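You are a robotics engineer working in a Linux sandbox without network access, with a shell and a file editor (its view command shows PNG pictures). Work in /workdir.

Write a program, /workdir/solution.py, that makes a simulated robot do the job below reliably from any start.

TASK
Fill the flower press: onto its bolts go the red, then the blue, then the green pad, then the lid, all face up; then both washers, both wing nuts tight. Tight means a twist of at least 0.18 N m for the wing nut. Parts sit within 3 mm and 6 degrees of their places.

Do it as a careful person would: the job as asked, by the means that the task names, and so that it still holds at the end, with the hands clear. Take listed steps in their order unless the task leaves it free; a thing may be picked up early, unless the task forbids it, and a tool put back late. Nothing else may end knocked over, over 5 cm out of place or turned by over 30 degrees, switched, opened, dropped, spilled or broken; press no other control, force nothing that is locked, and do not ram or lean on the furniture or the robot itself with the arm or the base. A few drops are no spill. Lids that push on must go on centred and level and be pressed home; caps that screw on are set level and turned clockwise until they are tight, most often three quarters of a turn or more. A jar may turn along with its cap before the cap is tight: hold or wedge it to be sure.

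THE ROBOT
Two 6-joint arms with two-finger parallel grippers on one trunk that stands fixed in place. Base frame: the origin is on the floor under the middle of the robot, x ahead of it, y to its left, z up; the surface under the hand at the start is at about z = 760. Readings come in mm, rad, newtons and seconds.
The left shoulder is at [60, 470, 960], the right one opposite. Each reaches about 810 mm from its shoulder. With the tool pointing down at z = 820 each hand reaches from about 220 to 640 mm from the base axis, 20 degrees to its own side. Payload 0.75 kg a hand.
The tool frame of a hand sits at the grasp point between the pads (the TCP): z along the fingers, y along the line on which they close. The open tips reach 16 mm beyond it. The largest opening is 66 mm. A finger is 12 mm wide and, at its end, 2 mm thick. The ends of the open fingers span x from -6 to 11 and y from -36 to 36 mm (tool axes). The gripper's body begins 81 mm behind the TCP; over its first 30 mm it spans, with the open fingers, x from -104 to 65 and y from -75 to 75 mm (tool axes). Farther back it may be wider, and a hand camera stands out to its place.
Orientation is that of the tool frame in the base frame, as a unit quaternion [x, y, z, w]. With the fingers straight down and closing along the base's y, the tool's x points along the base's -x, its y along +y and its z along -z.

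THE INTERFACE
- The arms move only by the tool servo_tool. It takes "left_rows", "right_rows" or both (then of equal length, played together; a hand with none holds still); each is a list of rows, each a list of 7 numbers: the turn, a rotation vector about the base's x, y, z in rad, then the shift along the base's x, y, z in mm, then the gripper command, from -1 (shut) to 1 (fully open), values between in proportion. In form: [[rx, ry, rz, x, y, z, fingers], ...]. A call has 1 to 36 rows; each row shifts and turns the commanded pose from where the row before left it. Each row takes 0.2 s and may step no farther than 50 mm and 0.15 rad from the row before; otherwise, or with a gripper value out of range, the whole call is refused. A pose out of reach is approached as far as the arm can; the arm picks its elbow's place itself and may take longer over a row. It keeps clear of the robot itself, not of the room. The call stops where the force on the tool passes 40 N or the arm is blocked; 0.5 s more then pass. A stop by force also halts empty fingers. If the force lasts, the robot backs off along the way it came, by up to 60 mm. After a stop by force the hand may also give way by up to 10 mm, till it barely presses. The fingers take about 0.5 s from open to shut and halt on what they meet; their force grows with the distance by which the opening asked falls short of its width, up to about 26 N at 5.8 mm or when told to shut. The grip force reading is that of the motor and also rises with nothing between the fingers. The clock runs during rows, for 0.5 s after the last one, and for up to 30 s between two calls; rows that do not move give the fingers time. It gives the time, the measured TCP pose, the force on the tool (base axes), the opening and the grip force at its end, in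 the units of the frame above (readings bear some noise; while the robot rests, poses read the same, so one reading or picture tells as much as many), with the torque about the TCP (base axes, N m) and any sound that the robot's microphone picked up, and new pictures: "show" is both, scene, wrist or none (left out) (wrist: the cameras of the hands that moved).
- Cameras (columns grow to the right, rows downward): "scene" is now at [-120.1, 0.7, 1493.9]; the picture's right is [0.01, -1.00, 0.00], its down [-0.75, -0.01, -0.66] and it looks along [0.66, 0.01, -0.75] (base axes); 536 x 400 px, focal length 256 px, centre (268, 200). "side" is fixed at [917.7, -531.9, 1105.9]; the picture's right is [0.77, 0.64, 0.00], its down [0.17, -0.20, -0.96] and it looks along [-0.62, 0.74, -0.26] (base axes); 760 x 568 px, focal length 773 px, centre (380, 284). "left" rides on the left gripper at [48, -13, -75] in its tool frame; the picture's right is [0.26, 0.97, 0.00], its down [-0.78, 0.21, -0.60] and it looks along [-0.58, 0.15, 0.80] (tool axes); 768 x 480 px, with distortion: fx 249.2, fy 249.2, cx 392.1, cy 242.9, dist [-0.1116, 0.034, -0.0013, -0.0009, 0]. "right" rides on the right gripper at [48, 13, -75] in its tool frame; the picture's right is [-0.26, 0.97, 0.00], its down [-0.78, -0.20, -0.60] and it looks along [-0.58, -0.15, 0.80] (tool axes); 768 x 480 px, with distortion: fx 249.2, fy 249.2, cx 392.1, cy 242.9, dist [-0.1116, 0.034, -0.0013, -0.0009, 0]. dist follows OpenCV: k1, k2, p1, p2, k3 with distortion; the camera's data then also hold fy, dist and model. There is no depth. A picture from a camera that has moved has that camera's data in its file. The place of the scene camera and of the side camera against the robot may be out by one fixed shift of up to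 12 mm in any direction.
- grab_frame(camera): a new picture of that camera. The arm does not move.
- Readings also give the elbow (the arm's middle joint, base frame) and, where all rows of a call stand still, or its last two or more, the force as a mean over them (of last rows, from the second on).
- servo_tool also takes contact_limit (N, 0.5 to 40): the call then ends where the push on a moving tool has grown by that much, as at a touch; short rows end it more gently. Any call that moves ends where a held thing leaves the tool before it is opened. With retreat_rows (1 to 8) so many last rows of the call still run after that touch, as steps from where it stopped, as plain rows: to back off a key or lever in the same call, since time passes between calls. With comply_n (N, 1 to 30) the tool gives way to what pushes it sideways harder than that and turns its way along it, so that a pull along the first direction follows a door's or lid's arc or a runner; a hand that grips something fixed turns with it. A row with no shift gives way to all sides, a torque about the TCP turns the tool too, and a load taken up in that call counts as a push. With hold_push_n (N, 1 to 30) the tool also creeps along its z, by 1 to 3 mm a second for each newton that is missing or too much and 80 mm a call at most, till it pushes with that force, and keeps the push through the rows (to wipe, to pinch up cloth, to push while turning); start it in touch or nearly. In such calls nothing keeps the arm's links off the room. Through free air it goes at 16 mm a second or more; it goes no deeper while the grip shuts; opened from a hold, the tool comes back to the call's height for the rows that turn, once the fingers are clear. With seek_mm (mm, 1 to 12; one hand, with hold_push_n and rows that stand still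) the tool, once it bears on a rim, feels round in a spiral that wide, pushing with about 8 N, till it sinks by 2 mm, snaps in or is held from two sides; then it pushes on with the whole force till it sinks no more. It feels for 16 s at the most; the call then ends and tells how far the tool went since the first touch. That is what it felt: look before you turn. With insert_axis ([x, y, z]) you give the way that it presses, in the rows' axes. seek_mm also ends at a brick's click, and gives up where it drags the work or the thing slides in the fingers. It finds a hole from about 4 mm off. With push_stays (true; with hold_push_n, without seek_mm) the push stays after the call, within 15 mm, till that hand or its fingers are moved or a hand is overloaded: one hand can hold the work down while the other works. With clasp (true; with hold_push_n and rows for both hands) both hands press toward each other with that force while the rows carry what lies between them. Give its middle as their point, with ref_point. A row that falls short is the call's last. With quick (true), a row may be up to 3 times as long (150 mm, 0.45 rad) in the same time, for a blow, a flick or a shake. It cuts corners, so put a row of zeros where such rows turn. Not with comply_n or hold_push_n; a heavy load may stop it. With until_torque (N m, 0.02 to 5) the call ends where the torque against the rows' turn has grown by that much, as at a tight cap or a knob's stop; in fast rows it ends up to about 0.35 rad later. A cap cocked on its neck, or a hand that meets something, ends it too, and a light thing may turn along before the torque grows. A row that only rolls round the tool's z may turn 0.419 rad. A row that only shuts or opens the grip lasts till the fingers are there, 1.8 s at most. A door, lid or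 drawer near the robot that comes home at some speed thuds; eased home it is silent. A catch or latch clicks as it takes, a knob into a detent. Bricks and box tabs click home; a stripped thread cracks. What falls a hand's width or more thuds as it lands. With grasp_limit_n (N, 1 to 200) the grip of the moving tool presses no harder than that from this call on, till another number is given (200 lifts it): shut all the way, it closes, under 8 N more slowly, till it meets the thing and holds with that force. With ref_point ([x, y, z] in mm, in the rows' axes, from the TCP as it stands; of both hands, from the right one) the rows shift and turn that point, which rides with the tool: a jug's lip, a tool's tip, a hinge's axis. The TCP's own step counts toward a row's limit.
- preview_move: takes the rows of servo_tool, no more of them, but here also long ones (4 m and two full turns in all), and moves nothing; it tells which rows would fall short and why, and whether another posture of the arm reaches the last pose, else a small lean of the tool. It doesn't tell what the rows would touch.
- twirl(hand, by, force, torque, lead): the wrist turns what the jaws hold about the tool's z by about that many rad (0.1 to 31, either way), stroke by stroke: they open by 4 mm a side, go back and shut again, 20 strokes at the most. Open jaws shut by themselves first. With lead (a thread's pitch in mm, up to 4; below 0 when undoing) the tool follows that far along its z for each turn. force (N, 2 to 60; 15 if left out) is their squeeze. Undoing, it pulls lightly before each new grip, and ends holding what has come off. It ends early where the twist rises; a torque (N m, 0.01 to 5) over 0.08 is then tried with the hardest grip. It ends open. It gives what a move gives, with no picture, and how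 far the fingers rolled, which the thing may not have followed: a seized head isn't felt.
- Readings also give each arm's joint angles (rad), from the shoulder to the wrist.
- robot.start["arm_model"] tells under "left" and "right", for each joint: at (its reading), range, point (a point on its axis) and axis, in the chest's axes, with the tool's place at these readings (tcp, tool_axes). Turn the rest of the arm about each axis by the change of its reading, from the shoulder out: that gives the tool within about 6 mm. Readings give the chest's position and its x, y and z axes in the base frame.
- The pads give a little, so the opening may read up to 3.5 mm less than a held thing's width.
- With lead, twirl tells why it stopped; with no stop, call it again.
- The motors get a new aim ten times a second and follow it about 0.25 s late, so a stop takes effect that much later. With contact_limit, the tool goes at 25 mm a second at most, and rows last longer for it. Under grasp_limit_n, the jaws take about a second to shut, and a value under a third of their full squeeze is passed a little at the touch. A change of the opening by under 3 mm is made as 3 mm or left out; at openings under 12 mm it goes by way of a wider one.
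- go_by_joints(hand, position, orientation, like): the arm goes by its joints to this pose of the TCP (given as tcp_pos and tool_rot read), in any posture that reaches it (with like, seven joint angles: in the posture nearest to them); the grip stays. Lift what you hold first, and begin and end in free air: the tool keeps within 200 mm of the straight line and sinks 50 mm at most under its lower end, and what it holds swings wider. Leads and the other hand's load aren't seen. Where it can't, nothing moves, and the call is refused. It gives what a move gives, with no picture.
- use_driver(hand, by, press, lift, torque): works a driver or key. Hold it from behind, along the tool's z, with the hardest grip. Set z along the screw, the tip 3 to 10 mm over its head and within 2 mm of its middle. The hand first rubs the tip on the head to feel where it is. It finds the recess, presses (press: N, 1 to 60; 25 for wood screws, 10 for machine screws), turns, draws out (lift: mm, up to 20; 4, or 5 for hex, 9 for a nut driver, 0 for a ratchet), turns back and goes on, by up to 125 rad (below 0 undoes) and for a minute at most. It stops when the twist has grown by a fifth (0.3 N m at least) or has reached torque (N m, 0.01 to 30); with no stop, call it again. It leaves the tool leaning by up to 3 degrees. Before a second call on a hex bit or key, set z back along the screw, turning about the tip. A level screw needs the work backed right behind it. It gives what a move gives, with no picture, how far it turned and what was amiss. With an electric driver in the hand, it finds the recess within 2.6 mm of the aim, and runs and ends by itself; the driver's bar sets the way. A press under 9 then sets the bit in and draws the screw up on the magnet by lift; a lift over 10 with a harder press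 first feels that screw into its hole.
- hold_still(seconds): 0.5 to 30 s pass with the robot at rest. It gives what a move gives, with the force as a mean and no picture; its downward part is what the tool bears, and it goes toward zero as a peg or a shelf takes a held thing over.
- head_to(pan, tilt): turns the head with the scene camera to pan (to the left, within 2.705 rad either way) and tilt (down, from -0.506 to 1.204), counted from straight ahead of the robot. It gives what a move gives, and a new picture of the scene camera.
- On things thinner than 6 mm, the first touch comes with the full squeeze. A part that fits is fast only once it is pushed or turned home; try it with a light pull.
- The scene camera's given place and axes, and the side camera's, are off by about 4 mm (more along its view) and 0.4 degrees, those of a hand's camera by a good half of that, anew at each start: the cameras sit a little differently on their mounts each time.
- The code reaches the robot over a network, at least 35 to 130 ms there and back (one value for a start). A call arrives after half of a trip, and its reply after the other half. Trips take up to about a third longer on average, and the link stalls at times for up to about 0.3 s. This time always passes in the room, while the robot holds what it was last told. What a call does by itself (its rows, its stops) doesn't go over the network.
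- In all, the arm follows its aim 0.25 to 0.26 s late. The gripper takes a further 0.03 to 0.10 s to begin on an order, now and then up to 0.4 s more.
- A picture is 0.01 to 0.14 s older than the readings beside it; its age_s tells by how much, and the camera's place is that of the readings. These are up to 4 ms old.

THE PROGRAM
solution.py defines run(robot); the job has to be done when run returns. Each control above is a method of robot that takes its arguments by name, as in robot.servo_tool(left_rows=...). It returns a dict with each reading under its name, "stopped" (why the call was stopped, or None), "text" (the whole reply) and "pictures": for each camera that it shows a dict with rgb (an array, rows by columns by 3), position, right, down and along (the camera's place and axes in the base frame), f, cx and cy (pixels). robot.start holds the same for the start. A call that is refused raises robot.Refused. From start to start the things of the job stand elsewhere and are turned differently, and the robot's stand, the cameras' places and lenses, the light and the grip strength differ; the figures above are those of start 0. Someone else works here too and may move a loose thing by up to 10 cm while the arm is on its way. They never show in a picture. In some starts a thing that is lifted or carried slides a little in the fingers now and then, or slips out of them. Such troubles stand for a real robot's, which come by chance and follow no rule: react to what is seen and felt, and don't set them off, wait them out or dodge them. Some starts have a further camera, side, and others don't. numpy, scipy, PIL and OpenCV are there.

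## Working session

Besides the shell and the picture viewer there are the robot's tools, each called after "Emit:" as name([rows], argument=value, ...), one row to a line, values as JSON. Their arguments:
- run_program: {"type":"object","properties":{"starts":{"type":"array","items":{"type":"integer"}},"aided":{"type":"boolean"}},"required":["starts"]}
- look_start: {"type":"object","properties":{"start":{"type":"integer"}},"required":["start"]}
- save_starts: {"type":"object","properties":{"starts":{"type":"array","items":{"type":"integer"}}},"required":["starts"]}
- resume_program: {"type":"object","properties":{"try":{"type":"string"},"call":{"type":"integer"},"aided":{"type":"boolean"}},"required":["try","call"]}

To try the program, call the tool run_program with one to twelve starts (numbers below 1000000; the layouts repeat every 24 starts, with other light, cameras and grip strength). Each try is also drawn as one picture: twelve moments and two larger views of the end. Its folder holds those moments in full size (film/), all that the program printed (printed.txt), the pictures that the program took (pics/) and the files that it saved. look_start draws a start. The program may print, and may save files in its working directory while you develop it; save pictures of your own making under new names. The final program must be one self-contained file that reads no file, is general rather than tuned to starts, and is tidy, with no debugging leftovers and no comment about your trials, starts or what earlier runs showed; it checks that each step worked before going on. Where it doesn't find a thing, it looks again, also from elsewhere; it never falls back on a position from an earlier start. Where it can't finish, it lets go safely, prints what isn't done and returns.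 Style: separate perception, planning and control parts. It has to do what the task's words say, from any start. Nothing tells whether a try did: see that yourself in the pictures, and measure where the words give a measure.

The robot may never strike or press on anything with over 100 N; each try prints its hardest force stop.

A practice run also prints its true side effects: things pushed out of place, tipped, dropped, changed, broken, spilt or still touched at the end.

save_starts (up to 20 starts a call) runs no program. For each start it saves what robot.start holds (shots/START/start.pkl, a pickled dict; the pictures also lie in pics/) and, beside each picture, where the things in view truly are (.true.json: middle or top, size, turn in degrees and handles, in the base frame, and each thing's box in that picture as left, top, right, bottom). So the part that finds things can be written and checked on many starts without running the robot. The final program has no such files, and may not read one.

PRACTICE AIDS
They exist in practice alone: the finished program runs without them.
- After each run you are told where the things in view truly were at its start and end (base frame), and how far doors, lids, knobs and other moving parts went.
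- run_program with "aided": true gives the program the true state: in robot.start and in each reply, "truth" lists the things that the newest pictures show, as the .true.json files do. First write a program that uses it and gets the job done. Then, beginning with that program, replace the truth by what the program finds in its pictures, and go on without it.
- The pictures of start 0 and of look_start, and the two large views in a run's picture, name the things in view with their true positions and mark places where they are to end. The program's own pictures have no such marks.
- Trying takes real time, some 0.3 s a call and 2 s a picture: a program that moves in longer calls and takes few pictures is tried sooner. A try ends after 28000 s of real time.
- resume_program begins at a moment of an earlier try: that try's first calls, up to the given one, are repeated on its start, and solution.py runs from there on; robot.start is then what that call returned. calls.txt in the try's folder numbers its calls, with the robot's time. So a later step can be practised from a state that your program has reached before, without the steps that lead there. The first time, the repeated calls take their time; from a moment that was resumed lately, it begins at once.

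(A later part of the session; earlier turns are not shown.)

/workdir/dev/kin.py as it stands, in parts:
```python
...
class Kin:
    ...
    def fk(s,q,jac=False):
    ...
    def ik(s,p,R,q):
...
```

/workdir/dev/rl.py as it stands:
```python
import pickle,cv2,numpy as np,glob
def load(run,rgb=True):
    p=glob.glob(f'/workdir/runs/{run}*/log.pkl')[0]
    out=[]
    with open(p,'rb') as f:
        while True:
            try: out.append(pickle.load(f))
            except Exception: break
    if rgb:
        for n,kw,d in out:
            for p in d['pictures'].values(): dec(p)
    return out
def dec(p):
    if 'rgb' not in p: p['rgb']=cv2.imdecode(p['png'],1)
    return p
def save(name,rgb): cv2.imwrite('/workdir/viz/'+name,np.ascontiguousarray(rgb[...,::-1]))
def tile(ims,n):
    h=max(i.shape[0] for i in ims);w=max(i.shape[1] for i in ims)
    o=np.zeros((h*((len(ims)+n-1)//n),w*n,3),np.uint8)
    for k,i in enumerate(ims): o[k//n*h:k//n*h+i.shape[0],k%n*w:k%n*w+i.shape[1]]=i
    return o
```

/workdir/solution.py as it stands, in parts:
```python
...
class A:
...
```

View /workdir/viz/a.png

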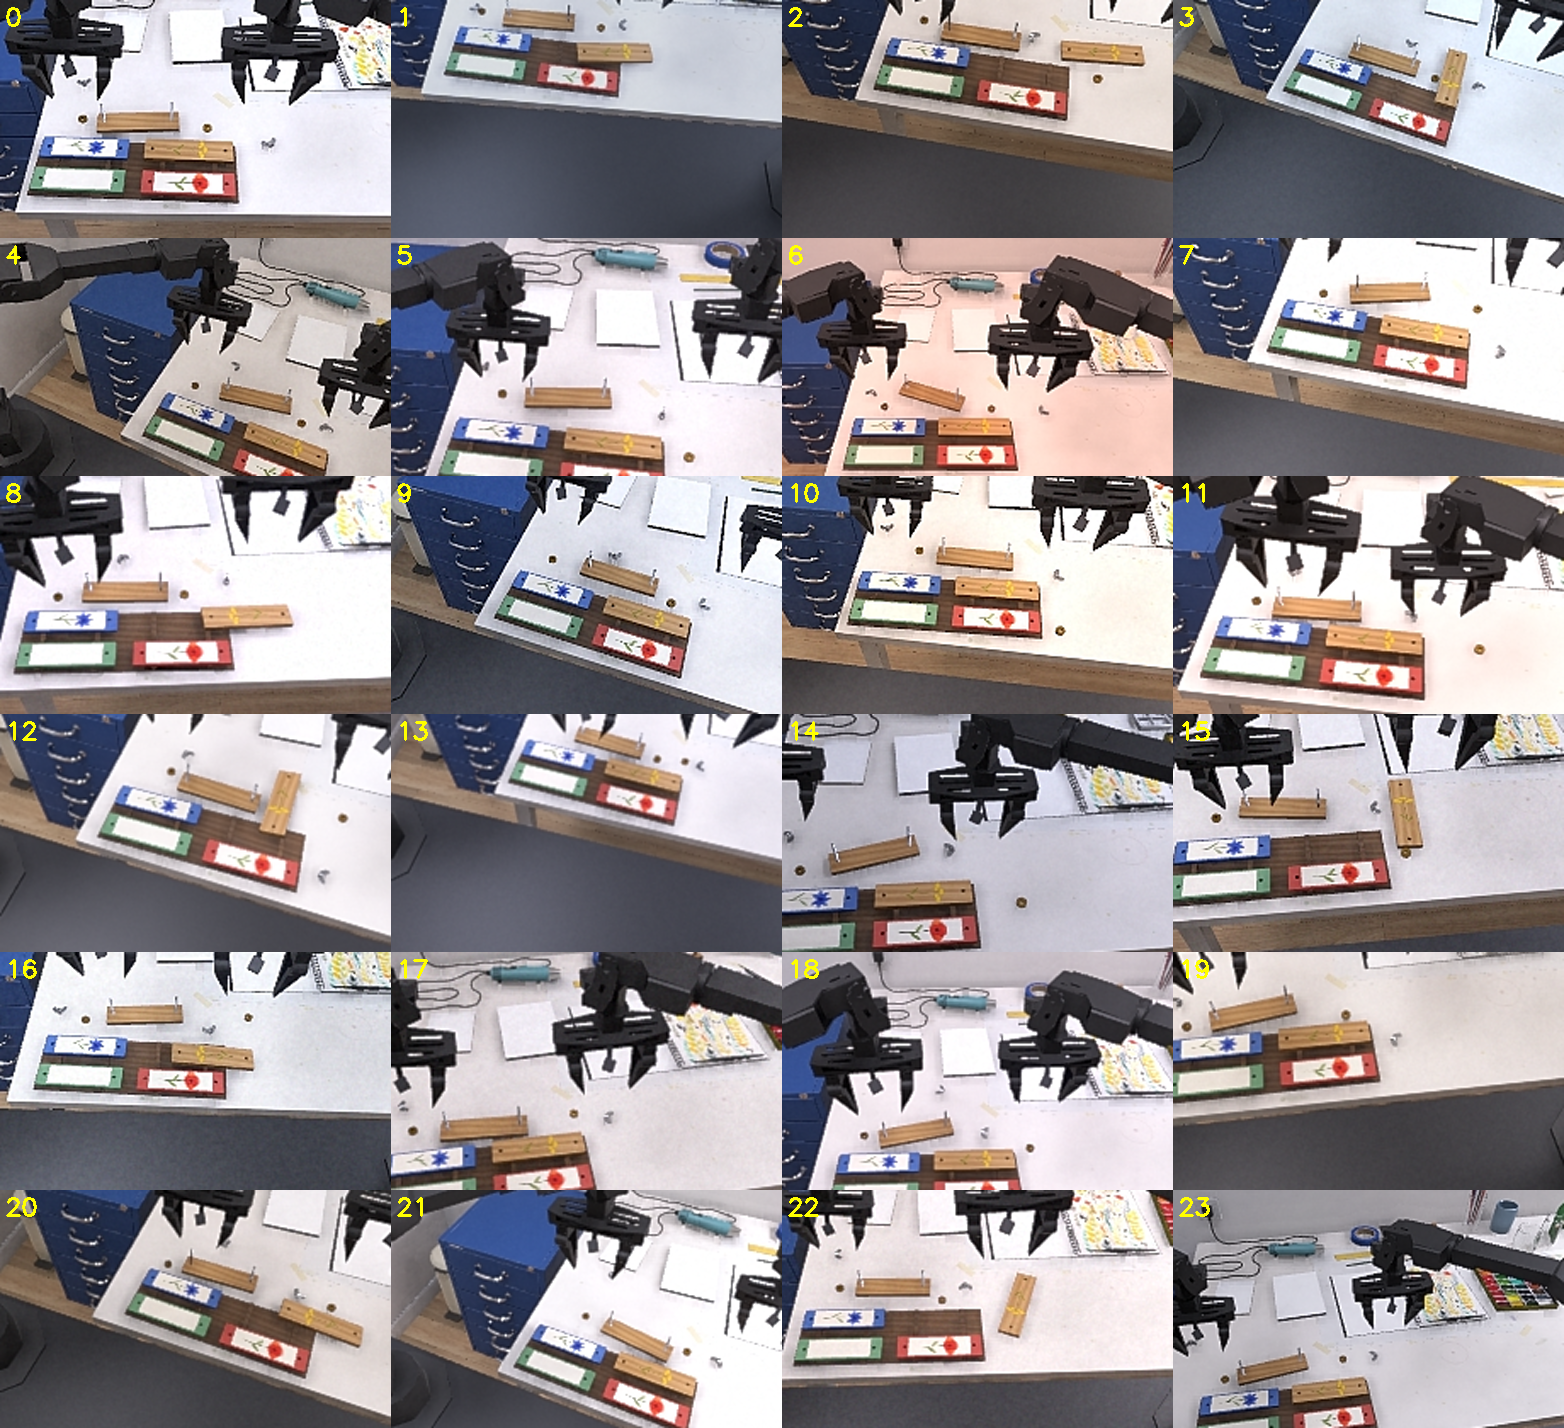

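```bash
cd /workdir; mkdir -p src; cat > src/00_head.py <<'E'
"""Fill the flower press: three pads, the lid, two washers and two tight wing nuts.

Parts of this file: geometry, perception, planning, control and the job's steps.
Lengths are in mm and angles in rad; poses are 4 x 4 matrices in the robot's base frame.
"""
import itertools

import cv2
import numpy as np
from scipy import ndimage
from scipy.spatial.transform import Rotation

E
cat > src/10_geometry.py <<'E'

# ======================================================================================
# Geometry
# ======================================================================================

DEG = np.pi / 180
X_AXIS, Y_AXIS, UP = np.eye(3)


def unit(v):
    v = np.asarray(v, float)
    return v / np.maximum(np.linalg.norm(v, axis=-1, keepdims=True), 1e-12)


def wrap(angle, period=2 * np.pi):
    return (angle + period / 2) % period - period / 2


def skew(v):
    return np.array([[0, -v[2], v[1]], [v[2], 0, -v[0]], [-v[1], v[0], 0]], float)


def turn(rotvec):
    return cv2.Rodrigues(np.asarray(rotvec, float))[0]


def rotvec_of(matrix):
    w = np.array([matrix[2, 1] - matrix[1, 2], matrix[0, 2] - matrix[2, 0], matrix[1, 0] - matrix[0, 1]]) / 2
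    sine, cosine = np.linalg.norm(w), (np.trace(matrix) - 1) / 2
    if cosine < -0.9:
        return Rotation.from_matrix(matrix).as_rotvec()
    return w * (np.arctan2(sine, cosine) / sine if sine > 1e-9 else 1.0)


def pose(position=(0, 0, 0), rotation=None):
    T = np.eye(4)
    T[:3, 3] = position
    if rotation is not None:
        T[:3, :3] = rotation
    return T


def level_pose(x, y, z, yaw):
    return pose((x, y, z), turn(UP * yaw))


def invert(T):
    return pose(-T[:3, :3].T @ T[:3, 3], T[:3, :3].T)


def apply(T, points):
    return np.asarray(points, float) @ T[:3, :3].T + T[:3, 3]


def shifted(T, by):
    return pose(T[:3, 3] + by, T[:3, :3])


def yaw_of(T):
    return np.arctan2(T[1, 0], T[0, 0])


def angle_between(a, b):
    return float(np.arccos(np.clip(unit(a) @ unit(b), -1, 1)))


def nudged(T, step):
    """T shifted by step[:3] and turned about its own origin by step[3:], both in base axes."""
    return pose(T[:3, 3] + step[:3], turn(step[3:]) @ T[:3, :3])


def step_between(A, B):
    """The step that nudges A onto B."""
    return np.concatenate([B[:3, 3] - A[:3, 3], rotvec_of(B[:3, :3] @ A[:3, :3].T)])


def carried_step(lever):
    """Matrix that maps a body's step at one point to its step at a point `lever` away."""
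    M = np.eye(6)
    M[:3, 3:] = -skew(lever)
    return M

E
cat > /tmp/v4.py <<'E'
import sys; sys.path.insert(0,'/workdir/dev')
from rl import *
exec(open('/workdir/src/00_head.py').read()+open('/workdir/src/10_geometry.py').read())
L=load('005')
ims=[]
for i in (3,4,36,37):
    p=list(L[i][2]['pictures'].values())[0]; ims.append(p['rgb'])
save('a.png',tile(ims,2))
for i in (0,3,9,13,36,45):
  d=L[i][2]
  for h,p in d['pictures'].items():
    if h not in('left','right'):continue
    T=pose(d[h+'_tcp_pos'],Rotation.from_quat(d[h+'_tool_rot']).as_matrix()); C=pose(p['position'],np.array([p['right'],p['down'],p['along']]).T)
    M=invert(T)@C; print(h,M[:3,3].round(2),rotvec_of(M[:3,:3]).round(4))
E
python3 /tmp/v4.py
```

```text
right [ 47.56  13.44 -75.95] [-0.4486 -0.5832  1.7594]
left [ 47.06 -12.69 -76.12] [-0.5444 -0.4203  1.2649]
left [ 47.62 -12.04 -76.72] [-0.5449 -0.419   1.2651]
left [ 47.73 -11.74 -76.27] [-0.5436 -0.4201  1.2661]
left [ 46.62 -11.98 -75.89] [-0.5443 -0.4189  1.2656]
right [ 47.61  13.22 -76.24] [-0.4458 -0.5835  1.7597]
right [ 47.31  11.89 -76.31] [-0.4453 -0.5819  1.7604]
```

View /workdir/viz/a.png

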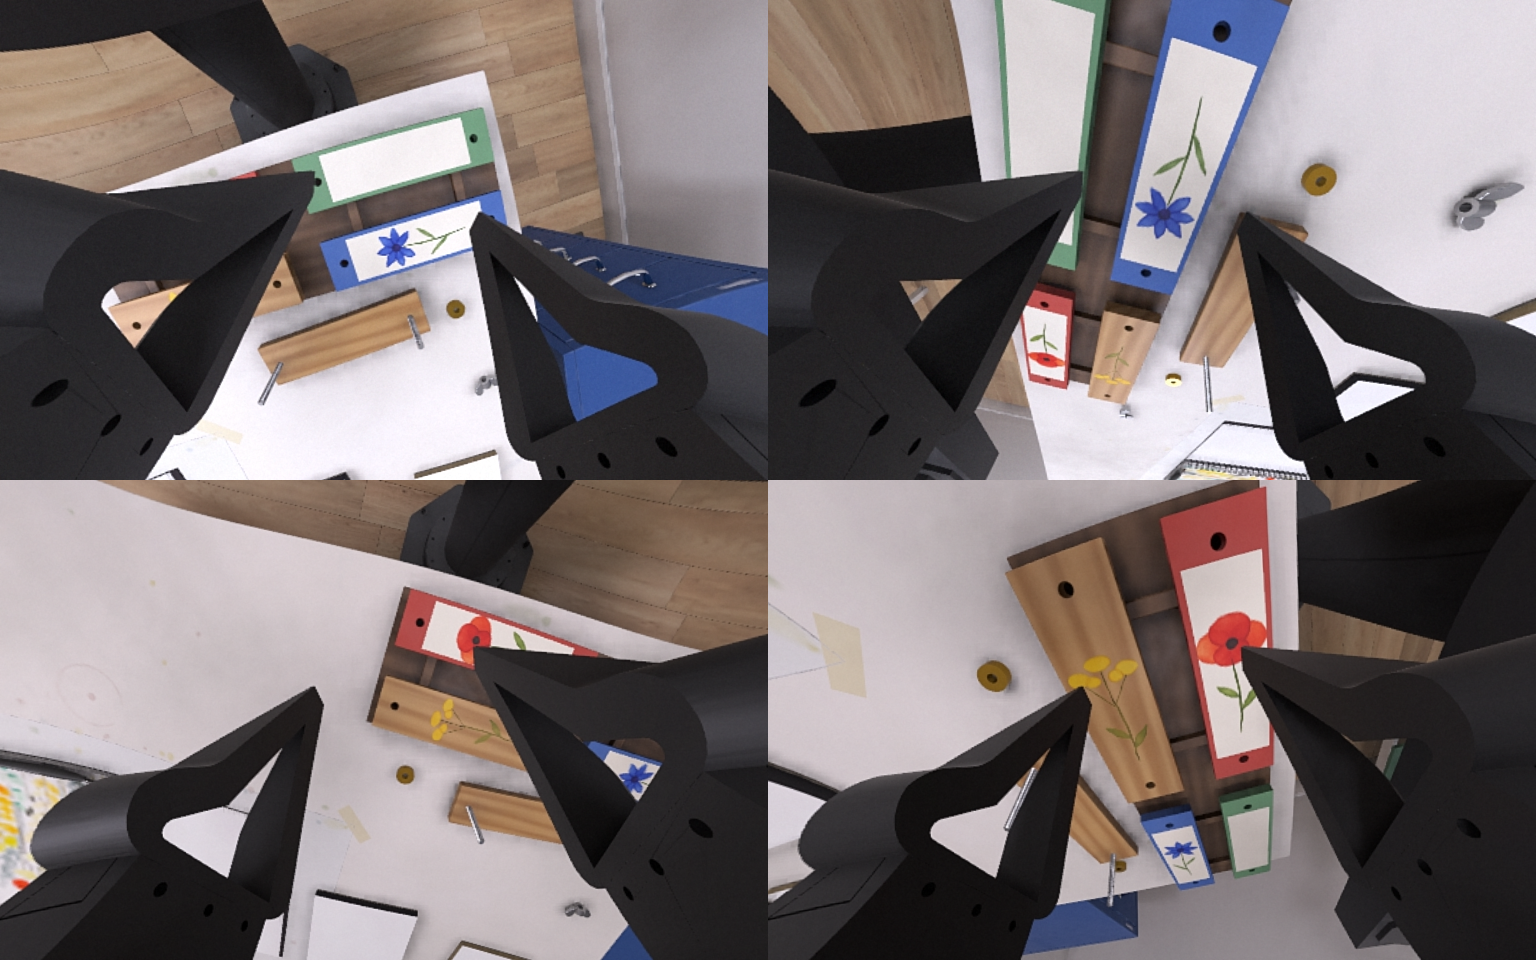

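```bash
cd /workdir; cat > src/20_shapes.py <<'E'

# ======================================================================================
# Perception 1: the shapes of the parts (origin in the middle of the underside, z up)
# ======================================================================================

TABLE_Z = 760.0
RACK_Z = 773.0                      # top of the drying board's battens
SLAB_LENGTH, SLAB_WIDTH = 180.0, 50.0
PAD_HEIGHT, WOOD_HEIGHT = 9.0, 12.0
PAPER_LENGTH, PAPER_WIDTH = 130.0, 41.0
BOLT_X, BOLT_RADIUS, BOLT_TOP = 75.0, 3.0, 69.0
HOLE_RADIUS = 3.8
WASHER_RADIUS, WASHER_HEIGHT, WASHER_BORE = 10.0, 7.0, 3.3
HUB_RADIUS, HUB_HEIGHT, HUB_BORE = 6.5, 9.0, 3.0

# What an edge is expected to look like from its inner to its outer side.
ANY, DARK_INSIDE, BRIGHT_INSIDE = 0, 1, -1


class Outline:
    """Sample points on the visible edges of a shape."""

    FIELDS = ("point", "tangent", "outward", "polarity", "weight", "part")

    def __init__(self):
        self._pieces = []

    def add(self, point, tangent, outward, polarity, weight, part):
        n = len(point)
        self._pieces.append((point, np.broadcast_to(tangent, (n, 3)), np.broadcast_to(outward, (n, 3)),
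                             np.full(n, polarity), np.full(n, float(weight)), np.full(n, part, dtype="U8")))

    def line(self, a, b, spacing, outward, polarity, weight, part):
        a, b = np.asarray(a, float), np.asarray(b, float)
        n = max(1, round(np.linalg.norm(b - a) / spacing))
        self.add(a + (b - a) * ((np.arange(n) + 0.5) / n)[:, None], unit(b - a), outward, polarity, weight, part)

    def circle(self, centre, radius, n, polarity, weight, part, keep=None):
        a = (np.arange(n) + 0.5) * 2 * np.pi / n
        radial = np.stack([np.cos(a), np.sin(a), 0 * a], 1)
        if keep is not None:
            radial = radial[keep(radial)]
        self.add(np.asarray(centre) + radius * radial, np.cross(UP, radial), radial, polarity, weight, part)

    def cylinder_sides(self, eye, centre, radius, low, high, spacing, weight, part):
        toward = (eye - centre) * [1, 1, 0]
        distance = np.linalg.norm(toward)
        if distance < 1.5 * radius or high - low < 0.5:
            return
        for side in (-1, 1):
            radial = turn(UP * side * np.arccos(radius / distance)) @ (toward / distance)
            foot = centre + radius * radial
            self.line(foot + UP * low, foot + UP * high, spacing, radial, ANY, weight, part)

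    def box(self, eye, low, high, spacing=4.0):
        corners = np.array([[1, 1, 0], [-1, 1, 0], [-1, -1, 0], [1, -1, 0]]) * [SLAB_LENGTH / 2, SLAB_WIDTH / 2, 0]
        normals = np.array([Y_AXIS, -X_AXIS, -Y_AXIS, X_AXIS])
        facing = np.einsum("ij,ij->i", normals, eye - corners) > 0
        for i in range(4):
            a, b = corners[i], corners[(i + 1) % 4]
            if eye[2] > high or facing[i]:
                self.line(a + UP * high, b + UP * high, spacing, normals[i], ANY, 0.5 if facing[i] else 1.0,
                          "crease" if facing[i] else "top")
            if facing[i]:
                self.line(a + UP * low, b + UP * low, spacing, -UP, ANY, 0.5, "foot")
            if facing[i] != facing[i - 1]:
                self.line(a + UP * low, a + UP * high, spacing, normals[i] + normals[i - 1], ANY, 0.5, "corner")

    def done(self):
        for name, column in zip(self.FIELDS, zip(*self._pieces)):
            setattr(self, name, np.concatenate(column))
        return self

    def select(self, keep):
        for name in self.FIELDS:
            setattr(self, name, getattr(self, name)[keep])
        return self


def box_hides(eye, points, low, high):
    """For each point: does the sight line from the eye pass through the box before it gets there?"""
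    ray = points - eye
    ray = np.where(np.abs(ray) < 1e-9, 1e-9, ray)
    a, b = (np.asarray(low) - eye) / ray, (np.asarray(high) - eye) / ray
    enter, leave = np.minimum(a, b).max(1), np.maximum(a, b).min(1)
    return (enter < leave) & (leave > 0) & (enter < 1 - 1.0 / np.linalg.norm(ray, axis=1))


def cylinder_hides(eye, points, radius, low, high):
    ray = points - eye
    ray = np.where(np.abs(ray) < 1e-9, 1e-9, ray)
    a, b, c = (ray[:, :2] ** 2).sum(1), ray[:, :2] @ eye[:2], eye[:2] @ eye[:2] - radius ** 2
    root = np.sqrt(np.maximum(b * b - a * c, 0))
    z0, z1 = (low - eye[2]) / ray[:, 2], (high - eye[2]) / ray[:, 2]
    enter = np.maximum((-b - root) / a, np.minimum(z0, z1))
    leave = np.minimum((-b + root) / a, np.maximum(z0, z1))
    return (enter < leave) & (leave > 0) & (enter < 1)


class Slab:
    """A pad (with a paper window) or the lid."""

    def __init__(self, height, paper):
        self.height, self.paper = height, paper

    def outline(self, eye):
        out = Outline()
        out.box(eye, 0, self.height)
        if eye[2] > self.height:
            for x in (-BOLT_X, BOLT_X):
                out.circle((x, 0, self.height), HOLE_RADIUS, 16, DARK_INSIDE, 1.5, "hole")
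            if self.paper:
                add_paper(out, self.height)
        return out.done()

    def hides(self, eye, points):
        half = np.array([SLAB_LENGTH, SLAB_WIDTH, 0]) / 2 + 1
        return box_hides(eye, points, -half, half + UP * self.height)


def add_paper(out, height):
    corners = np.array([[1, 1], [-1, 1], [-1, -1], [1, -1]]) * [PAPER_LENGTH / 2, PAPER_WIDTH / 2]
    for i, normal in enumerate((Y_AXIS, -X_AXIS, -Y_AXIS, X_AXIS)):
        out.line([*corners[i], height], [*corners[(i + 1) % 4], height], 4.0, normal, BRIGHT_INSIDE, 1.0, "paper")


class Press:
    """The base with its two bolts and what is stacked on it."""

    def __init__(self):
        self.height, self.paper = WOOD_HEIGHT, False
        self.covered = {-1: 0.0, 1: 0.0}        # height of washer and nut on each bolt

    def outline(self, eye):
        out = Outline()
        out.box(eye, 0, self.height)
        if self.paper:
            add_paper(out, self.height)
        for end, covered in self.covered.items():
            foot = X_AXIS * end * BOLT_X
            if covered <= WASHER_HEIGHT:
                out.cylinder_sides(eye, foot, BOLT_RADIUS, self.height + covered + 2, BOLT_TOP - 1, 2.5, 1.0, "bolt")
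                out.circle(foot + UP * (BOLT_TOP - 0.3), BOLT_RADIUS - 0.3, 10, ANY, 1.0, "tip",
                           lambda radial: radial @ (eye - foot) < 0)
        return out.done()

    def hides(self, eye, points):
        half = np.array([SLAB_LENGTH, SLAB_WIDTH, 0]) / 2
        return box_hides(eye, points, -half, half + UP * (self.height - 0.5))


class Washer:
    height = WASHER_HEIGHT

    def outline(self, eye):
        out = Outline()
        out.circle(UP * self.height, WASHER_RADIUS, 36, ANY, 1.0, "top", lambda radial: radial @ eye < WASHER_RADIUS)
        out.circle(UP * self.height, WASHER_RADIUS, 36, ANY, 0.4, "crease", lambda radial: radial @ eye > WASHER_RADIUS)
        out.circle(UP * 0, WASHER_RADIUS, 36, ANY, 1.0, "foot", lambda radial: radial @ eye > WASHER_RADIUS)
        out.circle(UP * self.height, WASHER_BORE, 14, ANY, 0.7, "hole")
        out.cylinder_sides(eye, UP * 0, WASHER_RADIUS, 0, self.height, 2.0, 1.0, "side")
        return out.done()

    def hides(self, eye, points):
        return cylinder_hides(eye, points, WASHER_RADIUS + 0.5, 0.5, self.height)

E
cat > dev/core0.py <<'E'
import sys; sys.path.insert(0,'/workdir/dev')
from rl import *
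for f in ('00_head','10_geometry','20_shapes'): exec(open(f'/workdir/src/{f}.py').read())
np.set_printoptions(precision=2,suppress=True,linewidth=200)
class View:
    def __init__(s,d,h):
        p=d['pictures'][h]; s.rgb=p['rgb']; s.h=h; s.d=d
        s.f=np.array([p['f'],p['fy']]); s.c=np.array([p['cx'],p['cy']]); s.dist=np.array(p['dist'],float)
        s.C=pose(p['position'],Rotation.from_matrix(np.array([p['right'],p['down'],p['along']]).T).as_matrix())
        s.T=pose(d[h+'_tcp_pos'],Rotation.from_quat(d[h+'_tool_rot']).as_matrix())
        s.q=np.array(d[h+'_joint angles'])[[0,1,3,4,5,6]]
        y=cv2.cvtColor(s.rgb.astype(np.float32),cv2.COLOR_RGB2YCrCb)
        s.img=cv2.GaussianBlur(y,(0,0),0.6)
        sm=cv2.GaussianBlur(y,(0,0),1.5)
        dark=((sm[...,0]<75)&(np.hypot(sm[...,1],sm[...,2])<5.5)).astype(np.uint8)
        dark=cv2.morphologyEx(dark,cv2.MORPH_OPEN,np.ones((5,5)))
        n,l=cv2.connectedComponents(dark); keep=np.isin(l,np.setdiff1d(l[-1],[0]))
        s.free=cv2.dilate(keep.astype(np.uint8),np.ones((11,11)))==0
    def project(s,X):
        z=np.maximum(X[:,2],1e-3); x,y=X[:,0]/z,X[:,1]/z; r=x*x+y*y; k1,k2,p1,p2,_=s.dist
        g=1+k1*r+k2*r*r
        return np.stack([x*g+2*p1*x*y+p2*(r+2*x*x),y*g+p1*(r+2*y*y)+2*p2*x*y],1)*s.f+s.c
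    def ok(s,uv,m=4):
        u=np.clip(uv,-1e4,1e4).round().astype(int); k=(u[:,0]>=m)&(u[:,0]<768-m)&(u[:,1]>=m)&(u[:,1]<480-m)
        k[k]=s.free[u[k,1],u[k,0]]; return k
def place(v,C,shape,T,others=()):
    M=invert(C)@T; o=shape.outline(invert(M)[:3,3]); X=apply(M,o.point)
    k=(X[:,2]>20)&v.ok(v.project(X))
    for s2,T2 in others:
        k&=~s2.hides(apply(invert(T2),C[:3,3]),apply(invert(T2)@T,o.point))
    o.select(k); X=X[k]; o.uv=v.project(X); o.depth=X[:,2]
    t=unit(v.project(X+0.05*o.tangent@M[:3,:3].T)-o.uv); n=np.stack([t[:,1],-t[:,0]],1)
    w=(v.project(X+0.05*unit(o.outward)@M[:3,:3].T)-o.uv)/0.05; o.scale=(w*n).sum(1)
    o.n=n*np.where(o.scale<0,-1,1)[:,None]; o.t=t; o.scale=np.abs(o.scale)
    return o
def strength(v,o,reach,step=0.25):
    s=np.arange(-reach-0.5,reach+0.51,step)
    g=0
    for a in (-1,0,1):
        m=((o.uv+a*0.7*o.t)[:,None]+s[None,:,None]*o.n[:,None]).astype(np.float32)
        g=g+cv2.remap(v.img,m[...,0],m[...,1],cv2.INTER_CUBIC,borderMode=cv2.BORDER_REPLICATE)/3
    k=int(round(1/step)); d=g[:,k:]-g[:,:-k]
    e=np.sqrt(d[...,0]**2+2*(d[...,1]**2+d[...,2]**2))
    e=np.where(o.polarity[:,None]*d[...,0]<0,0,e)
    return (s[k:]+s[:-k])/2,e
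def measure(v,o,reach):
    s,e=strength(v,o,reach)
    pk=(e[:,1:-1]>e[:,:-2])&(e[:,1:-1]>=e[:,2:])&(e[:,1:-1]>5)
    sc=np.where(pk,np.sqrt(e[:,1:-1])*np.exp(-0.5*(s[1:-1]/(0.6*reach))**2),0)
    j=sc.argmax(1)+1; i=np.arange(len(j)); a,b,c=e[i,j-1],e[i,j],e[i,j+1]
    off=s[j]+0.25*np.clip((a-c)/(2*np.minimum(a-2*b+c,-1e-6)),-.5,.5)
    return off,sc.max(1)>0,b
E
cat > dev/ba0.py <<'E'
exec(open('/workdir/dev/core0.py').read())
L=load('005')
tr={t['name']+str(i):t for i,t in enumerate(L[0][2]['truth'])}
objs=[]
for t in tr.values():
    n=t['name']; T=level_pose(*t['centre'][:2],t['foot_top_z'][0],t['yaw']*DEG)
    sh=Press() if 'base' in n else Slab(9,True) if 'pad' in n else Slab(12,False) if 'lid' in n else Washer() if 'washer' in n else None
    if sh: objs.append([n,sh,T])
views=[]
for i,(n,kw,d) in enumerate(L):
    for h in d['pictures']:
        if h in('left','right'): v=View(d,h); v.i=i; views.append(v)
def outl(v,C): return [place(v,C,s,T,[(s2,T2) for _,s2,T2 in objs if s2 is not s]) for _,s,T in objs]
def jac(v,C,T,o):
    Xw=apply(T,o.point); X=apply(invert(C),Xw)
    g=np.stack([((v.project(X+0.01*e)-o.uv)*o.n).sum(1)/0.01 for e in np.eye(3)],1)@C[:3,:3].T
    return np.hstack([g,np.cross(Xw-T[:3,3],g)]),-np.hstack([g,np.cross(Xw-C[:3,3],g)])
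def fitcam(v,C,sched):
    for reach in sched:
        H=np.diag([1/10**2]*3+[1/0.05**2]*3); b=H@step_between(C,v.C); tot=0;good=0
        for (n,s,T),o in zip(objs,outl(v,C)):
            if len(o.uv)==0: continue
            off,ok,e=measure(v,o,reach); w=ok*o.weight/(1+(off/(0.3*reach))**2)/(0.3*reach)**2/4
            Jc=jac(v,C,T,o)[1]; H=H+Jc.T@(w[:,None]*Jc); b=b+Jc.T@(w*off); tot+=len(ok); good+=(ok&(abs(off)<1)).sum()
        C=nudged(C,np.linalg.solve(H,b))
    return C,good,tot
if __name__=='__main__':
  for v in views:
    best=None
    for rx,ry in itertools.product((-.04,0,.04),(-.04,0,.04)):
        r=fitcam(v,v.C@pose(rotation=turn([rx,ry,0])),[10,10,8,6,5,4,3,2,2])
        if best is None or r[1]>best[1]: best=r
    v.Cf,v.good,v.tot=best
    print(v.i,v.h,v.good,v.tot,end=' | ')
  pickle.dump([(v.Cf,v.good,v.tot) for v in views],open('/tmp/cf.pkl','wb'))
E
time python3 dev/ba0.py
```

```text
0 right 984 1068 | 0 left 1125 1236 | 1 right 177 205 | 2 left 878 1048 | 3 left 776 883 | 4 left 956 1107 | 5 left 502 672 | 6 left 265 453 | 7 left 645 868 | 8 left 656 760 | 9 left 742 843 | 10 left 974 1125 | 11 left 780 924 | 12 left 669 771 | 13 left 490 568 | 14 left 399 516 | 15 left 785 904 | 16 left 633 767 | 17 left 72 73 | 18 left 0 0 | 19 left 105 188 | 20 left 0 0 | 21 left 58 63 | 22 left 95 102 | 24 left 467 704 | 25 left 248 355 | 27 left 269 356 | 29 left 226 355 | 31 left 227 355 | 33 left 301 353 | 34 left 573 650 | 35 right 593 675 | 36 right 445 551 | 37 right 1090 1325 | 38 right 406 577 | 39 right 570 779 | 40 right 673 837 | 41 right 755 905 | 42 right 216 250 | 43 right 65 87 | 44 right 1156 1283 | 45 right 345 378 | 46 right 57 61 | 47 right 24 25 | 48 right 13 13 | 49 right 133 164 | 50 right 53 53 | 51 right 1074 1288 | 52 right 118 242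 | 53 right 112 144 | 55 right 130 169 | 57 right 145 197 | 59 right 181 240 | 61 right 186 242 | 
real	0m43.861s
user	0m43.787s
sys	0m0.304s
```

```bash
cd /workdir; cat > dev/ba1.py <<'E'
__name__='x'
exec(open('/workdir/dev/ba0.py').read())
for v,(C,g,t) in zip(views,pickle.load(open('/tmp/cf.pkl','rb'))): v.Cf=C; v.good=g
views=[v for v in views if v.good>200]
P=['SLAB_LENGTH','SLAB_WIDTH','PAPER_LENGTH','PAPER_WIDTH','BOLT_X','BOLT_RADIUS','BOLT_TOP','HOLE_RADIUS','WASHER_RADIUS','WASHER_BORE','PH','LH','BH','WH','f','fy','cx','cy','k1','k2','bias']
val={'PH':9.,'LH':12.,'BH':12.,'WH':7.,'bias':0.}
def dshape(name,s,o):
    p=o.point; D=np.zeros_like(p); part=o.part; box=np.isin(part,['top','crease','foot','corner']); w=isinstance(s,Washer)
    if name=='SLAB_LENGTH' and not w: D[:,0]=box*p[:,0]/SLAB_LENGTH
    if name=='SLAB_WIDTH' and not w: D[:,1]=box*p[:,1]/SLAB_WIDTH
    if name=='PAPER_LENGTH': D[:,0]=(part=='paper')*p[:,0]/PAPER_LENGTH
    if name=='PAPER_WIDTH': D[:,1]=(part=='paper')*p[:,1]/PAPER_WIDTH
    if name=='BOLT_X' and not w: D[:,0]=np.isin(part,['hole','bolt','tip'])*np.sign(p[:,0])
    if name=='BOLT_RADIUS': D=np.isin(part,['bolt','tip'])[:,None]*o.outward
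    if name=='BOLT_TOP': D[:,2]=part=='tip'
    if name=='HOLE_RADIUS' and not w: D=(part=='hole')[:,None]*o.outward
    if name=='WASHER_BORE' and w: D=(part=='hole')[:,None]*o.outward
    if name=='WASHER_RADIUS' and w: D=(part!='hole')[:,None]*o.outward
    if name==hname(s): D[:,2]=np.isin(part,['top','crease','hole','paper'])
    return D
def hname(s): return 'WH' if isinstance(s,Washer) else 'BH' if isinstance(s,Press) else 'PH' if s.paper else 'LH'
T0=[T.copy() for _,_,T in objs]
nv=len(views);no=len(objs);N=6*nv+6*no+len(P)
for it,reach in enumerate([4,4,3,3,3,2,2,2,2,2,2,2]):
    H=np.zeros((N,N));b=np.zeros(N);res={}
    for i,v in enumerate(views):
        for j,((n,s,T),o) in enumerate(zip(objs,outl(v,v.Cf))):
            if len(o.uv)==0: continue
            off,ok,e=measure(v,o,reach)
            yi=cv2.remap(v.img[...,0],*(o.uv-1.5*o.n).astype(np.float32).T[:,:,None],1)[:,0];yo=cv2.remap(v.img[...,0],*(o.uv+1.5*o.n).astype(np.float32).T[:,:,None],1)[:,0]
            con=(yi-yo)/(yi+yo+1); off=off-val['bias']*con
            w=ok*o.weight/(1+(off/(0.2*reach))**2)/(0.3)**2*np.minimum(1,o.scale)*(o.depth<260)
            Jo,Jc=jac(v,v.Cf,T,o); Js=np.stack([(Jo[:,:3]*(dshape(p,s,o)@T[:3,:3].T)).sum(1) for p in P],1)
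            X=apply(invert(v.Cf)@T,o.point); xy=X[:,:2]/X[:,2:]; r=(xy**2).sum(1)
            Js[:,-7]=((o.uv-v.c)/v.f*o.n).sum(1); Js[:,-6]=((o.uv-v.c)/v.f*o.n)[:,1]; Js[:,-5:-3]=o.n; Js[:,-3]=(xy*v.f*o.n).sum(1)*r; Js[:,-2]=Js[:,-3]*r; Js[:,-1]=con
            Jm=np.hstack([Jc,Jo,Js]); ix=np.r_[6*i:6*i+6,6*nv+6*j:6*nv+6*j+6,N-len(P):N]
            H[np.ix_(ix,ix)]+=Jm.T@(w[:,None]*Jm); b[ix]+=Jm.T@(w*off)
            for pt in set(o.part): res.setdefault(hname(s)+pt,[]).append(off[ok&(o.part==pt)&(o.scale>0.8)])
    for j,(n,s,T) in enumerate(objs):
        W=np.diag(1/np.array([.3,.3,.3,1e-4,1e-4,.005])**2); ix=np.r_[6*nv+6*j:6*nv+6*j+6]; H[np.ix_(ix,ix)]+=W; b[ix]+=W@step_between(T,T0[j])
    H+=np.eye(N)*1e-3
    d=np.linalg.solve(H,b)
    for i,v in enumerate(views):
        v.Cf=nudged(v.Cf,d[6*i:6*i+6]); v.f=v.f+d[-7]+[0,d[-6]]; v.c=v.c+d[-5:-3]; v.dist[:2]+=d[-3:-1]
    for j,o in enumerate(objs): o[2]=nudged(o[2],d[6*nv+6*j:6*nv+6*j+6])
    for p,x in zip(P,d[-len(P):]):
        if p in val: val[p]+=x
        elif p.isupper(): globals()[p]+=x
    for n,s,T in objs: s.height=val[hname(s)]
print({p:round(float(val[p] if p in val else globals()[p]),2) for p in P if p.isupper() or p in val},v.f,v.c,v.dist*100)
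for n,s,T in objs: print(n,T[:3,3],yaw_of(T)/DEG)
for k,r in sorted(res.items()):
    r=np.concatenate(r); print(k,len(r),'%.2f %.2f'%(np.median(r),1.48*np.median(abs(r-np.median(r)))),end=' | ')
Cv=np.linalg.inv(H)
pickle.dump([(v.i,v.h,v.C,v.T,v.q,v.Cf,Cv[6*i:6*i+6,6*i:6*i+6]) for i,v in enumerate(views)],open('/tmp/cf2.pkl','wb'))
print()
for i,v in enumerate(views): print(v.i,v.h,v.q,step_between(v.C,v.Cf)*[1,1,1,1e3,1e3,1e3],np.sqrt(np.diag(Cv)[6*i:6*i+3].sum()).round(2))
E
time python3 dev/ba1.py | sed 's/  */ /g'
```

```text
{'SLAB_LENGTH': 179.69, 'SLAB_WIDTH': 49.69, 'PAPER_LENGTH': 132.15, 'PAPER_WIDTH': 42.06, 'BOLT_X': 74.0, 'BOLT_RADIUS': 2.96, 'BOLT_TOP': 65.43, 'HOLE_RADIUS': 3.99, 'WASHER_RADIUS': 9.93, 'WASHER_BORE': 3.37, 'PH': 8.72, 'LH': 11.6, 'BH': 11.08, 'WH': 7.02, 'bias': 0.46} [248.87 248.97] [391.55 241.31] [-11.25 3.47 -0.13 -0.09 0. ]
flower press base [498.61 78.18 762. ] -87.88234865176308
poppy pad [334.14 -28.17 772.8 ] -91.84137312372728
cornflower pad [419.13 183.21 772.65] -91.89205218895626
blotter pad [341.11 185.76 772.79] -91.8753171614155
flower press lid [412.16 -30.73 772.71] -91.87502206598221
thick washer [511.21 203.16 759.36] 161.99996730413616
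thick washer [486.64 -73.41 759.68] 22.999937375587518
BHbolt 1987 0.02 0.28 | BHcorner 94 -0.36 0.36 | BHcrease 730 -0.31 0.37 | BHfoot 110 -0.04 0.28 | BHtip 145 0.00 0.52 | BHtop 1131 0.07 0.31 | LHcorner 61 -0.05 0.47 | LHcrease 561 -0.01 0.17 | LHfoot 140 -0.03 0.20 | LHhole 327 -0.03 0.19 | LHtop 685 0.00 0.20 | PHcorner 109 0.04 0.35 | PHcrease 1332 0.13 0.21 | PHfoot 323 -0.02 0.20 | PHhole 834 -0.02 0.23 | PHpaper 2719 0.01 0.23 | PHtop 2085 -0.02 0.19 | WHcrease 370 0.12 0.26 | WHfoot 404 -0.06 0.24 | WHhole 336 0.01 0.22 | WHside 237 -0.02 0.20 | WHtop 473 0.00 0.18 | 
0 right [0.9 0.25 1.33 0. 1.58 0.9 ] [ 8.62 -8.21 4.94 12.84 56.37 -25.6 ] 14.35
0 left [0.89 0.23 1.32 0. 1.6 0.89] [-19.87 18.65 -2.24 -4.77 -33.4 -18.36] 50.8
2 left [0.78 0.37 1.51 0.02 1.25 0.25] [ 2.19 3.44 -3.54 15.98 29.21 -27.45] 0.44
3 left [0.74 0.68 1.06 0.1 1.82 0.23] [ 1.27 3.93 -1.94 5.19 33.86 -25.14] 0.44
4 left [ 0.67 0.53 1.54 0.02 1.13 -0.91] [ 1.7 2.74 -3.81 18.95 33.61 -27.58] 0.34
5 left [0.67 0.51 1.56 0.01 1.1 0.66] [ 1.54 3.26 -3.81 10.57 28.9 -27.18] 0.32
6 left [ 0.68 0.51 1.56 -0.01 1.1 1.73] [ 0.67 2.91 -5.43 13.47 20.36 -26.98] 0.3
7 left [ 0.64 0.29 2.02 0.26 0.35 -0.37] [ 1.94 1.26 -4.93 18.89 26.76 -33.68] 0.33
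8 left [ 0.65 0.69 1.06 0.02 1.4 -0.13] [ 2. 2.91 -3.64 14.79 33.67 -27.95] 0.36
9 left [ 0.62 0.74 1.03 0.02 1.4 -0.95] [ 2.36 2.46 -4.28 19.43 35.97 -27.27] 0.39
10 left [ 0.62 0.75 1.01 0.01 1.41 -1.72] [ 2.05 2.13 -4.89 23.17 31.66 -27.85] 0.39
11 left [ 0.63 0.75 1.01 -0. 1.41 -2.33] [ 1.59 2.34 -6.1 22.45 25.86 -27.08] 0.38
12 left [ 0.46 0.62 1.4 0.57 1.01 -1.4 ] [ 1.23 -0.53 -4.64 7.56 23. -41.14] 0.35
13 left [ 0.62 0.59 1.47 0.37 0.69 -0.67] [ 1.64 0.66 -4.71 17.17 23.01 -36.85] 0.29
14 left [ 0.57 0.42 1.88 1.01 0.21 -1.16] [ 1.93 -2.04 -4.65 6.64 15.37 -42.06] 0.31
15 left [ 0.49 0.64 1.21 0.02 1.31 -1.08] [ 1.78 1.43 -4.18 17.31 35.8 -27.19] 0.45
16 left [ 0.49 0.72 1.28 0.02 1.16 -1.08] [ 1.77 1.63 -3.76 16.88 36.74 -28.55] 0.37
24 left [ 0.4 0.85 1.09 0.07 0.9 -1.73] [-2.07 -1.53 -7.96 -0.35 19.88 0.41] 0.61
25 left [ 0.44 0.58 1.35 0.06 0.9 -0.12] [ 2.18 1.72 -6.03 11.33 30.36 -30.8 ] 0.4
27 left [ 0.44 0.58 1.36 0.06 0.9 -0.12] [ 2.07 1.82 -6.02 10.87 30.06 -31.15] 0.4
29 left [ 0.44 0.58 1.36 0.05 0.89 -0.11] [ 2.1 1.92 -6.26 10.82 29.74 -31.2 ] 0.41
31 left [ 0.44 0.57 1.36 0.06 0.89 -0.11] [ 1.73 4.17 -8.83 -5.04 27.16 -31.19] 0.42
33 left [ 0.44 0.57 1.36 0.05 0.89 -0.11] [ 2.04 1.72 -5.83 11.35 29.67 -30.71] 0.4
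34 left [ 0.6 -0.18 1.97 0.01 1.36 0.07] [ 3.24 5.13 -2.11 8.62 31.56 -27.53] 54.77
35 right [0.85 0.49 1.33 0.02 1.32 0.32] [ 1.92 -4.3 2.32 9.99 36.98 -33.38] 0.62
36 right [0.81 0.77 0.88 0.11 1.82 0.3 ] [ 2.23 -4.33 2.66 5.39 27.78 -26.56] 0.69
37 right [ 0.91 0.75 1.15 0.02 1.29 -0.67] [ 2.08 -4.14 1.83 4.03 34.62 -35.46] 0.37
38 right [0.92 0.74 1.18 0. 1.26 0.91] [ 2.57 -4.13 3.05 9.22 36.71 -36.61] 0.34
39 right [ 0.93 0.47 1.75 -0.03 0.43 0.08] [ 2.19 -4.89 1.11 10.16 41.53 -40.97] 0.37
40 right [ 0.77 0.63 1.33 0.24 0.7 -0.43] [ 2.62 -4.19 1.5 13.57 47.3 -31.13] 0.37
41 right [ 0.68 0.62 1.63 1.48 0.46 -1.81] [ 3.49 -3.25 1.98 31.12 41.69 -22.8 ] 0.37
42 right [0.6 0.47 1.5 0.02 1.16 0.07] [ 2.32 -3.72 1.15 16.33 37.8 -36.61] 0.68
44 right [ 0.6 0.59 1.55 0.02 1.02 -0.98] [ 0.32 -3.26 -0.07 13.33 28.23 -42.39] 0.52
45 right [ 0.6 0.6 1.54 0.01 1.03 -2.02] [ 0.02 -4.81 -0.63 11.96 24.86 -44.42] 0.57
51 right [ 0.39 0.61 1.64 0.64 1.01 -1.92] [ 1.92 -2.38 1.14 16.93 34.24 -31.68] 1.0
real	0m7.248s
user	0m7.311s
sys	0m0.212s
```

```bash
cd /workdir; sed -i 's/PAPER_LENGTH, PAPER_WIDTH = 130.0, 41.0/PAPER_LENGTH, PAPER_WIDTH = 132.0, 42.0/; s/BOLT_X, BOLT_RADIUS, BOLT_TOP = 75.0/BOLT_X, BOLT_RADIUS, BOLT_TOP = 74.0/; s/HOLE_RADIUS = 3.8/HOLE_RADIUS = 4.0/; s/PAD_HEIGHT, WOOD_HEIGHT = 9.0, 12.0/PAD_HEIGHT, LID_HEIGHT, BASE_HEIGHT = 9.0, 12.0, 14.0/; s/self.height, self.paper = WOOD_HEIGHT/self.height, self.paper = BASE_HEIGHT/' src/20_shapes.py
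sed -i "s/s.c=np.array(\[p\['cx'\],p\['cy'\]\])/s.c=np.array([p['cx'],p['cy']])-0.5/" dev/core0.py
sed -i "s/'BH':12./'BH':14./" dev/ba1.py
python3 dev/ba0.py >/dev/null; python3 dev/ba1.py | sed 's/  */ /g' | head -9
cat > dev/em.py <<'E'
exec(open('/workdir/dev/core0.py').read())
from kin import Kin
from scipy.optimize import least_squares
L=load('005',False)
D=[x for x in pickle.load(open('/tmp/cf2.pkl','rb')) if np.sqrt(np.trace(x[6][:3,:3]))<0.8]
for h in ('left','right'):
    K=Kin(L[0][2],h); E=[x for x in D if x[1]==h]
    Ms=[invert(x[3])@x[2] for x in E]; M=pose(np.mean([m[:3,3] for m in Ms],0),Rotation.from_matrix([m[:3,:3] for m in Ms]).mean().as_matrix())
    print('cam vs tcp',np.std([m[:3,3] for m in Ms],0),'cam vs fk(q)',np.std([(invert(pose(*K.fk(x[4])))@x[2])[:3,3] for x in E],0))
    for src in ('tcp','cam'):
      Q=[K.ik(T[:3,3],T[:3,:3],x[4]) for x in E for T in [x[3] if src=='tcp' else x[2]@invert(M)]]
      def grav(q):
        # unit gravity torques: mass at wrist/hand centre, and off-axis hand mass
        p,R,Jm=K.fk(q,True); out=[]
        for loc in ([0,0,-130],[-60,0,-110]):
            pt=R@np.array(loc); out.append(-(Jm[:3].T+np.cross(Jm[3:].T,pt))[:,2]/100)
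        return out
      for mode in (0,1):
        def res(x,raw=False):
            r=[]
            for e,q in zip(E,Q):
                g=grav(q); qq=q+x[:6]*1e-3+mode*1e-3*(x[12:18]*(0.7*g[0]+0.3*g[1]))
                C=pose(*K.fk(qq))@nudged(M,x[6:12]*[1,1,1,1e-3,1e-3,1e-3])
                C=pose(x[18:21])@pose([400,80,0],turn(UP*x[21]*1e-3))@pose([-400,-80,0])@C
                s=step_between(C,e[5])*[1,1,1,1e3,1e3,1e3]; r.append(s if raw else s/[.2,.2,.2,1,1,1])
            return np.array(r) if raw else np.r_[np.ravel(r),x[:6]/40,x[6:9]/2,x[9:12]/4,x[12:18]/20,x[18:21]/.3,x[21]/2]
        s=least_squares(res,np.zeros(22),loss='soft_l1'); r=res(s.x,True)
        print(h,src,mode,'off',s.x[:6].round(0),'mount',s.x[6:12].round(1),'flex',s.x[12:18].round(1),'mad',1.48*np.median(abs(r),0))
        if src=='tcp' and mode==1 and h=='left':
            for e,x in zip(E,r): print(e[0],x.round(1),end=';')
            print()
E
python3 dev/em.py | sed 's/  */ /g'
```

```text
{'SLAB_LENGTH': 179.71, 'SLAB_WIDTH': 49.69, 'PAPER_LENGTH': 132.15, 'PAPER_WIDTH': 42.06, 'BOLT_X': 74.0, 'BOLT_RADIUS': 2.96, 'BOLT_TOP': 65.36, 'HOLE_RADIUS': 3.99, 'WASHER_RADIUS': 9.94, 'WASHER_BORE': 3.36, 'PH': 8.72, 'LH': 11.58, 'BH': 11.01, 'WH': 7.03, 'bias': 0.44} [248.91 248.88] [391.6 241.64] [-11.23 3.45 -0.13 -0.09 0. ]
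flower press base [498.62 78.16 762.05] -87.8833483685982
poppy pad [334.15 -28.17 772.77] -91.84596254083957
cornflower pad [419.12 183.21 772.63] -91.88151792464397
blotter pad [341.1 185.76 772.78] -91.86811598114232
flower press lid [412.16 -30.73 772.73] -91.87451558582057
thick washer [511.21 203.16 759.34] 161.99996617829677
thick washer [486.63 -73.41 759.7 ] 22.999918517085074
BHbolt 2010 0.01 0.28 | BHcorner 98 -0.34 0.36 | BHcrease 761 -0.28 0.39 | BHfoot 132 -0.06 0.34 | BHtip 147 0.03 0.53 | BHtop 1131 0.06 0.30 | LHcorner 71 -0.01 0.40 | LHcrease 618 -0.01 0.17 | LHfoot 162 -0.02 0.21 | LHhole 363 -0.00 0.20 | LHtop 731 -0.01 0.20 | PHcorner 113 0.02 0.35 | PHcrease 1354 0.11 0.20 | PHfoot 329 -0.02 0.19 | PHhole 859 -0.02 0.23 | PHpaper 2772 0.00 0.24 | PHtop 2121 -0.03 0.18 | WHcrease 402 0.12 0.24 | WHfoot 442 -0.04 0.23 | WHhole 364 -0.00 0.21 | WHside 253 -0.03 0.19 | WHtop 501 0.00 0.18 | 
cam vs tcp [0.63 0.39 0.25] cam vs fk(q) [0.72 0.51 0.39]
left tcp 0 off [ -3. 2. 0. 2. 29. -25.] mount [ 0.1 -1.3 4.1 7.2 2.3 0.4] flex [ 0. -0. 0. 0. -0. 0.] mad [0.3 0.24 0.32 1.79 1.3 1. ]
left tcp 1 off [ -3. 6. -9. 2. 29. -25.] mount [ 0.1 -1.2 3.9 7.5 3. 0.4] flex [ 0. -0.7 2.8 -2.1 -5.8 -73.5] mad [0.32 0.25 0.42 2.43 1.33 0.79]
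2 [0.2 0.1 0.4 0.3 0.3 0.5];3 [-0.1 0.3 0.3 0.1 -3.6 -1.1];4 [-0.1 0.1 -0.2 0.1 0.6 0.5];5 [-0.1 -0.1 0.1 1.6 0.2 1.2];6 [ 0.1 4.9 -0.1 -1.6 0.5 -0.3];7 [-0.6 -0.2 0.1 0.2 1.4 -0.5];8 [ 0.5 -0.2 0.3 1.9 -1.3 -0. ];9 [ 0.7 -0. -0.1 0.6 1.8 -0.5];10 [ 0.5 -0.1 0.2 -0.1 1.2 0.2];11 [ 0.4 0.2 -0.2 -4. 0.4 2.2];12 [-0.1 -0.2 -0.1 2.1 0.3 1.1];13 [-0.3 -0.5 0.3 1.9 -1.4 -0.5];14 [-0.7 -0.2 0.2 -0.5 -1.4 0.3];15 [ 0.2 -0.2 0.4 2. -1.4 0.5];16 [ 0.2 -0.2 0.1 -0.6 0.8 -1. ];24 [-0.9 2.8 1.3 0.2 -7.2 2.8];25 [-0.1 -0.1 -0.8 -0.4 0.4 -0.7];27 [ 0.2 0.1 -1.1 -2.9 0.4 -0.6];29 [-0.2 0.1 -1.4 -2.1 -1.4 -0.6];31 [-0. 0.2 -1.4 -3.7 -0.9 -1.9];33 [ 0.1 0.1 -0.9 -2.3 0.4 -0.3];
left cam 0 off [ -3. 4. -0. 1. 28. -26.] mount [-0.4 -0.7 3.2 7.5 1.9 0.4] flex [-0. -0. -0. -0. 0. 0.] mad [0.23 0.29 0.34 1.65 1.23 0.91]
left cam 1 off [ -4. 13. -12. 1. 28. -25.] mount [-0.4 -0.7 2.9 7.7 2.5 0.3] flex [ 0. -1.4 3.4 -2.8 -6.2 -75.1] mad [0.21 0.22 0.38 1.46 0.97 0.92]
cam vs tcp [0.41 0.46 0.38] cam vs fk(q) [0.65 0.56 0.53]
right tcp 0 off [-13. -5. 4. 31. 15. 21.] mount [ 0.2 -1.3 0.4 -2.6 2.2 0.4] flex [ 0. -0. -0. 0. -0. 0.] mad [0.45 0.12 0.61 1.4 2.89 0.46]
right tcp 1 off [-13. -7. 4. 31. 15. 21.] mount [ 0.1 -1.3 0.4 -2.6 2. 0.4] flex [-0. 0.2 -0.1 1.1 1.5 -0.9] mad [0.47 0.14 0.59 1.38 2.77 0.46]
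right cam 0 off [-13. -4. 5. 33. 14. 21.] mount [-0.5 -1. -0.3 -1.9 2.5 0.3] flex [-0. -0. -0. -0. 0. 0.] mad [0.36 0.22 0.61 1.32 1.45 0.68]
right cam 1 off [-13. -0. 1. 33. 14. 22.] mount [-0.6 -1. -0.1 -1.8 1.7 0.3] flex [ 0. -0.9 1.7 5.7 0.4 -0.1] mad [0.38 0.16 0.59 1.27 1.65 0.52]
```

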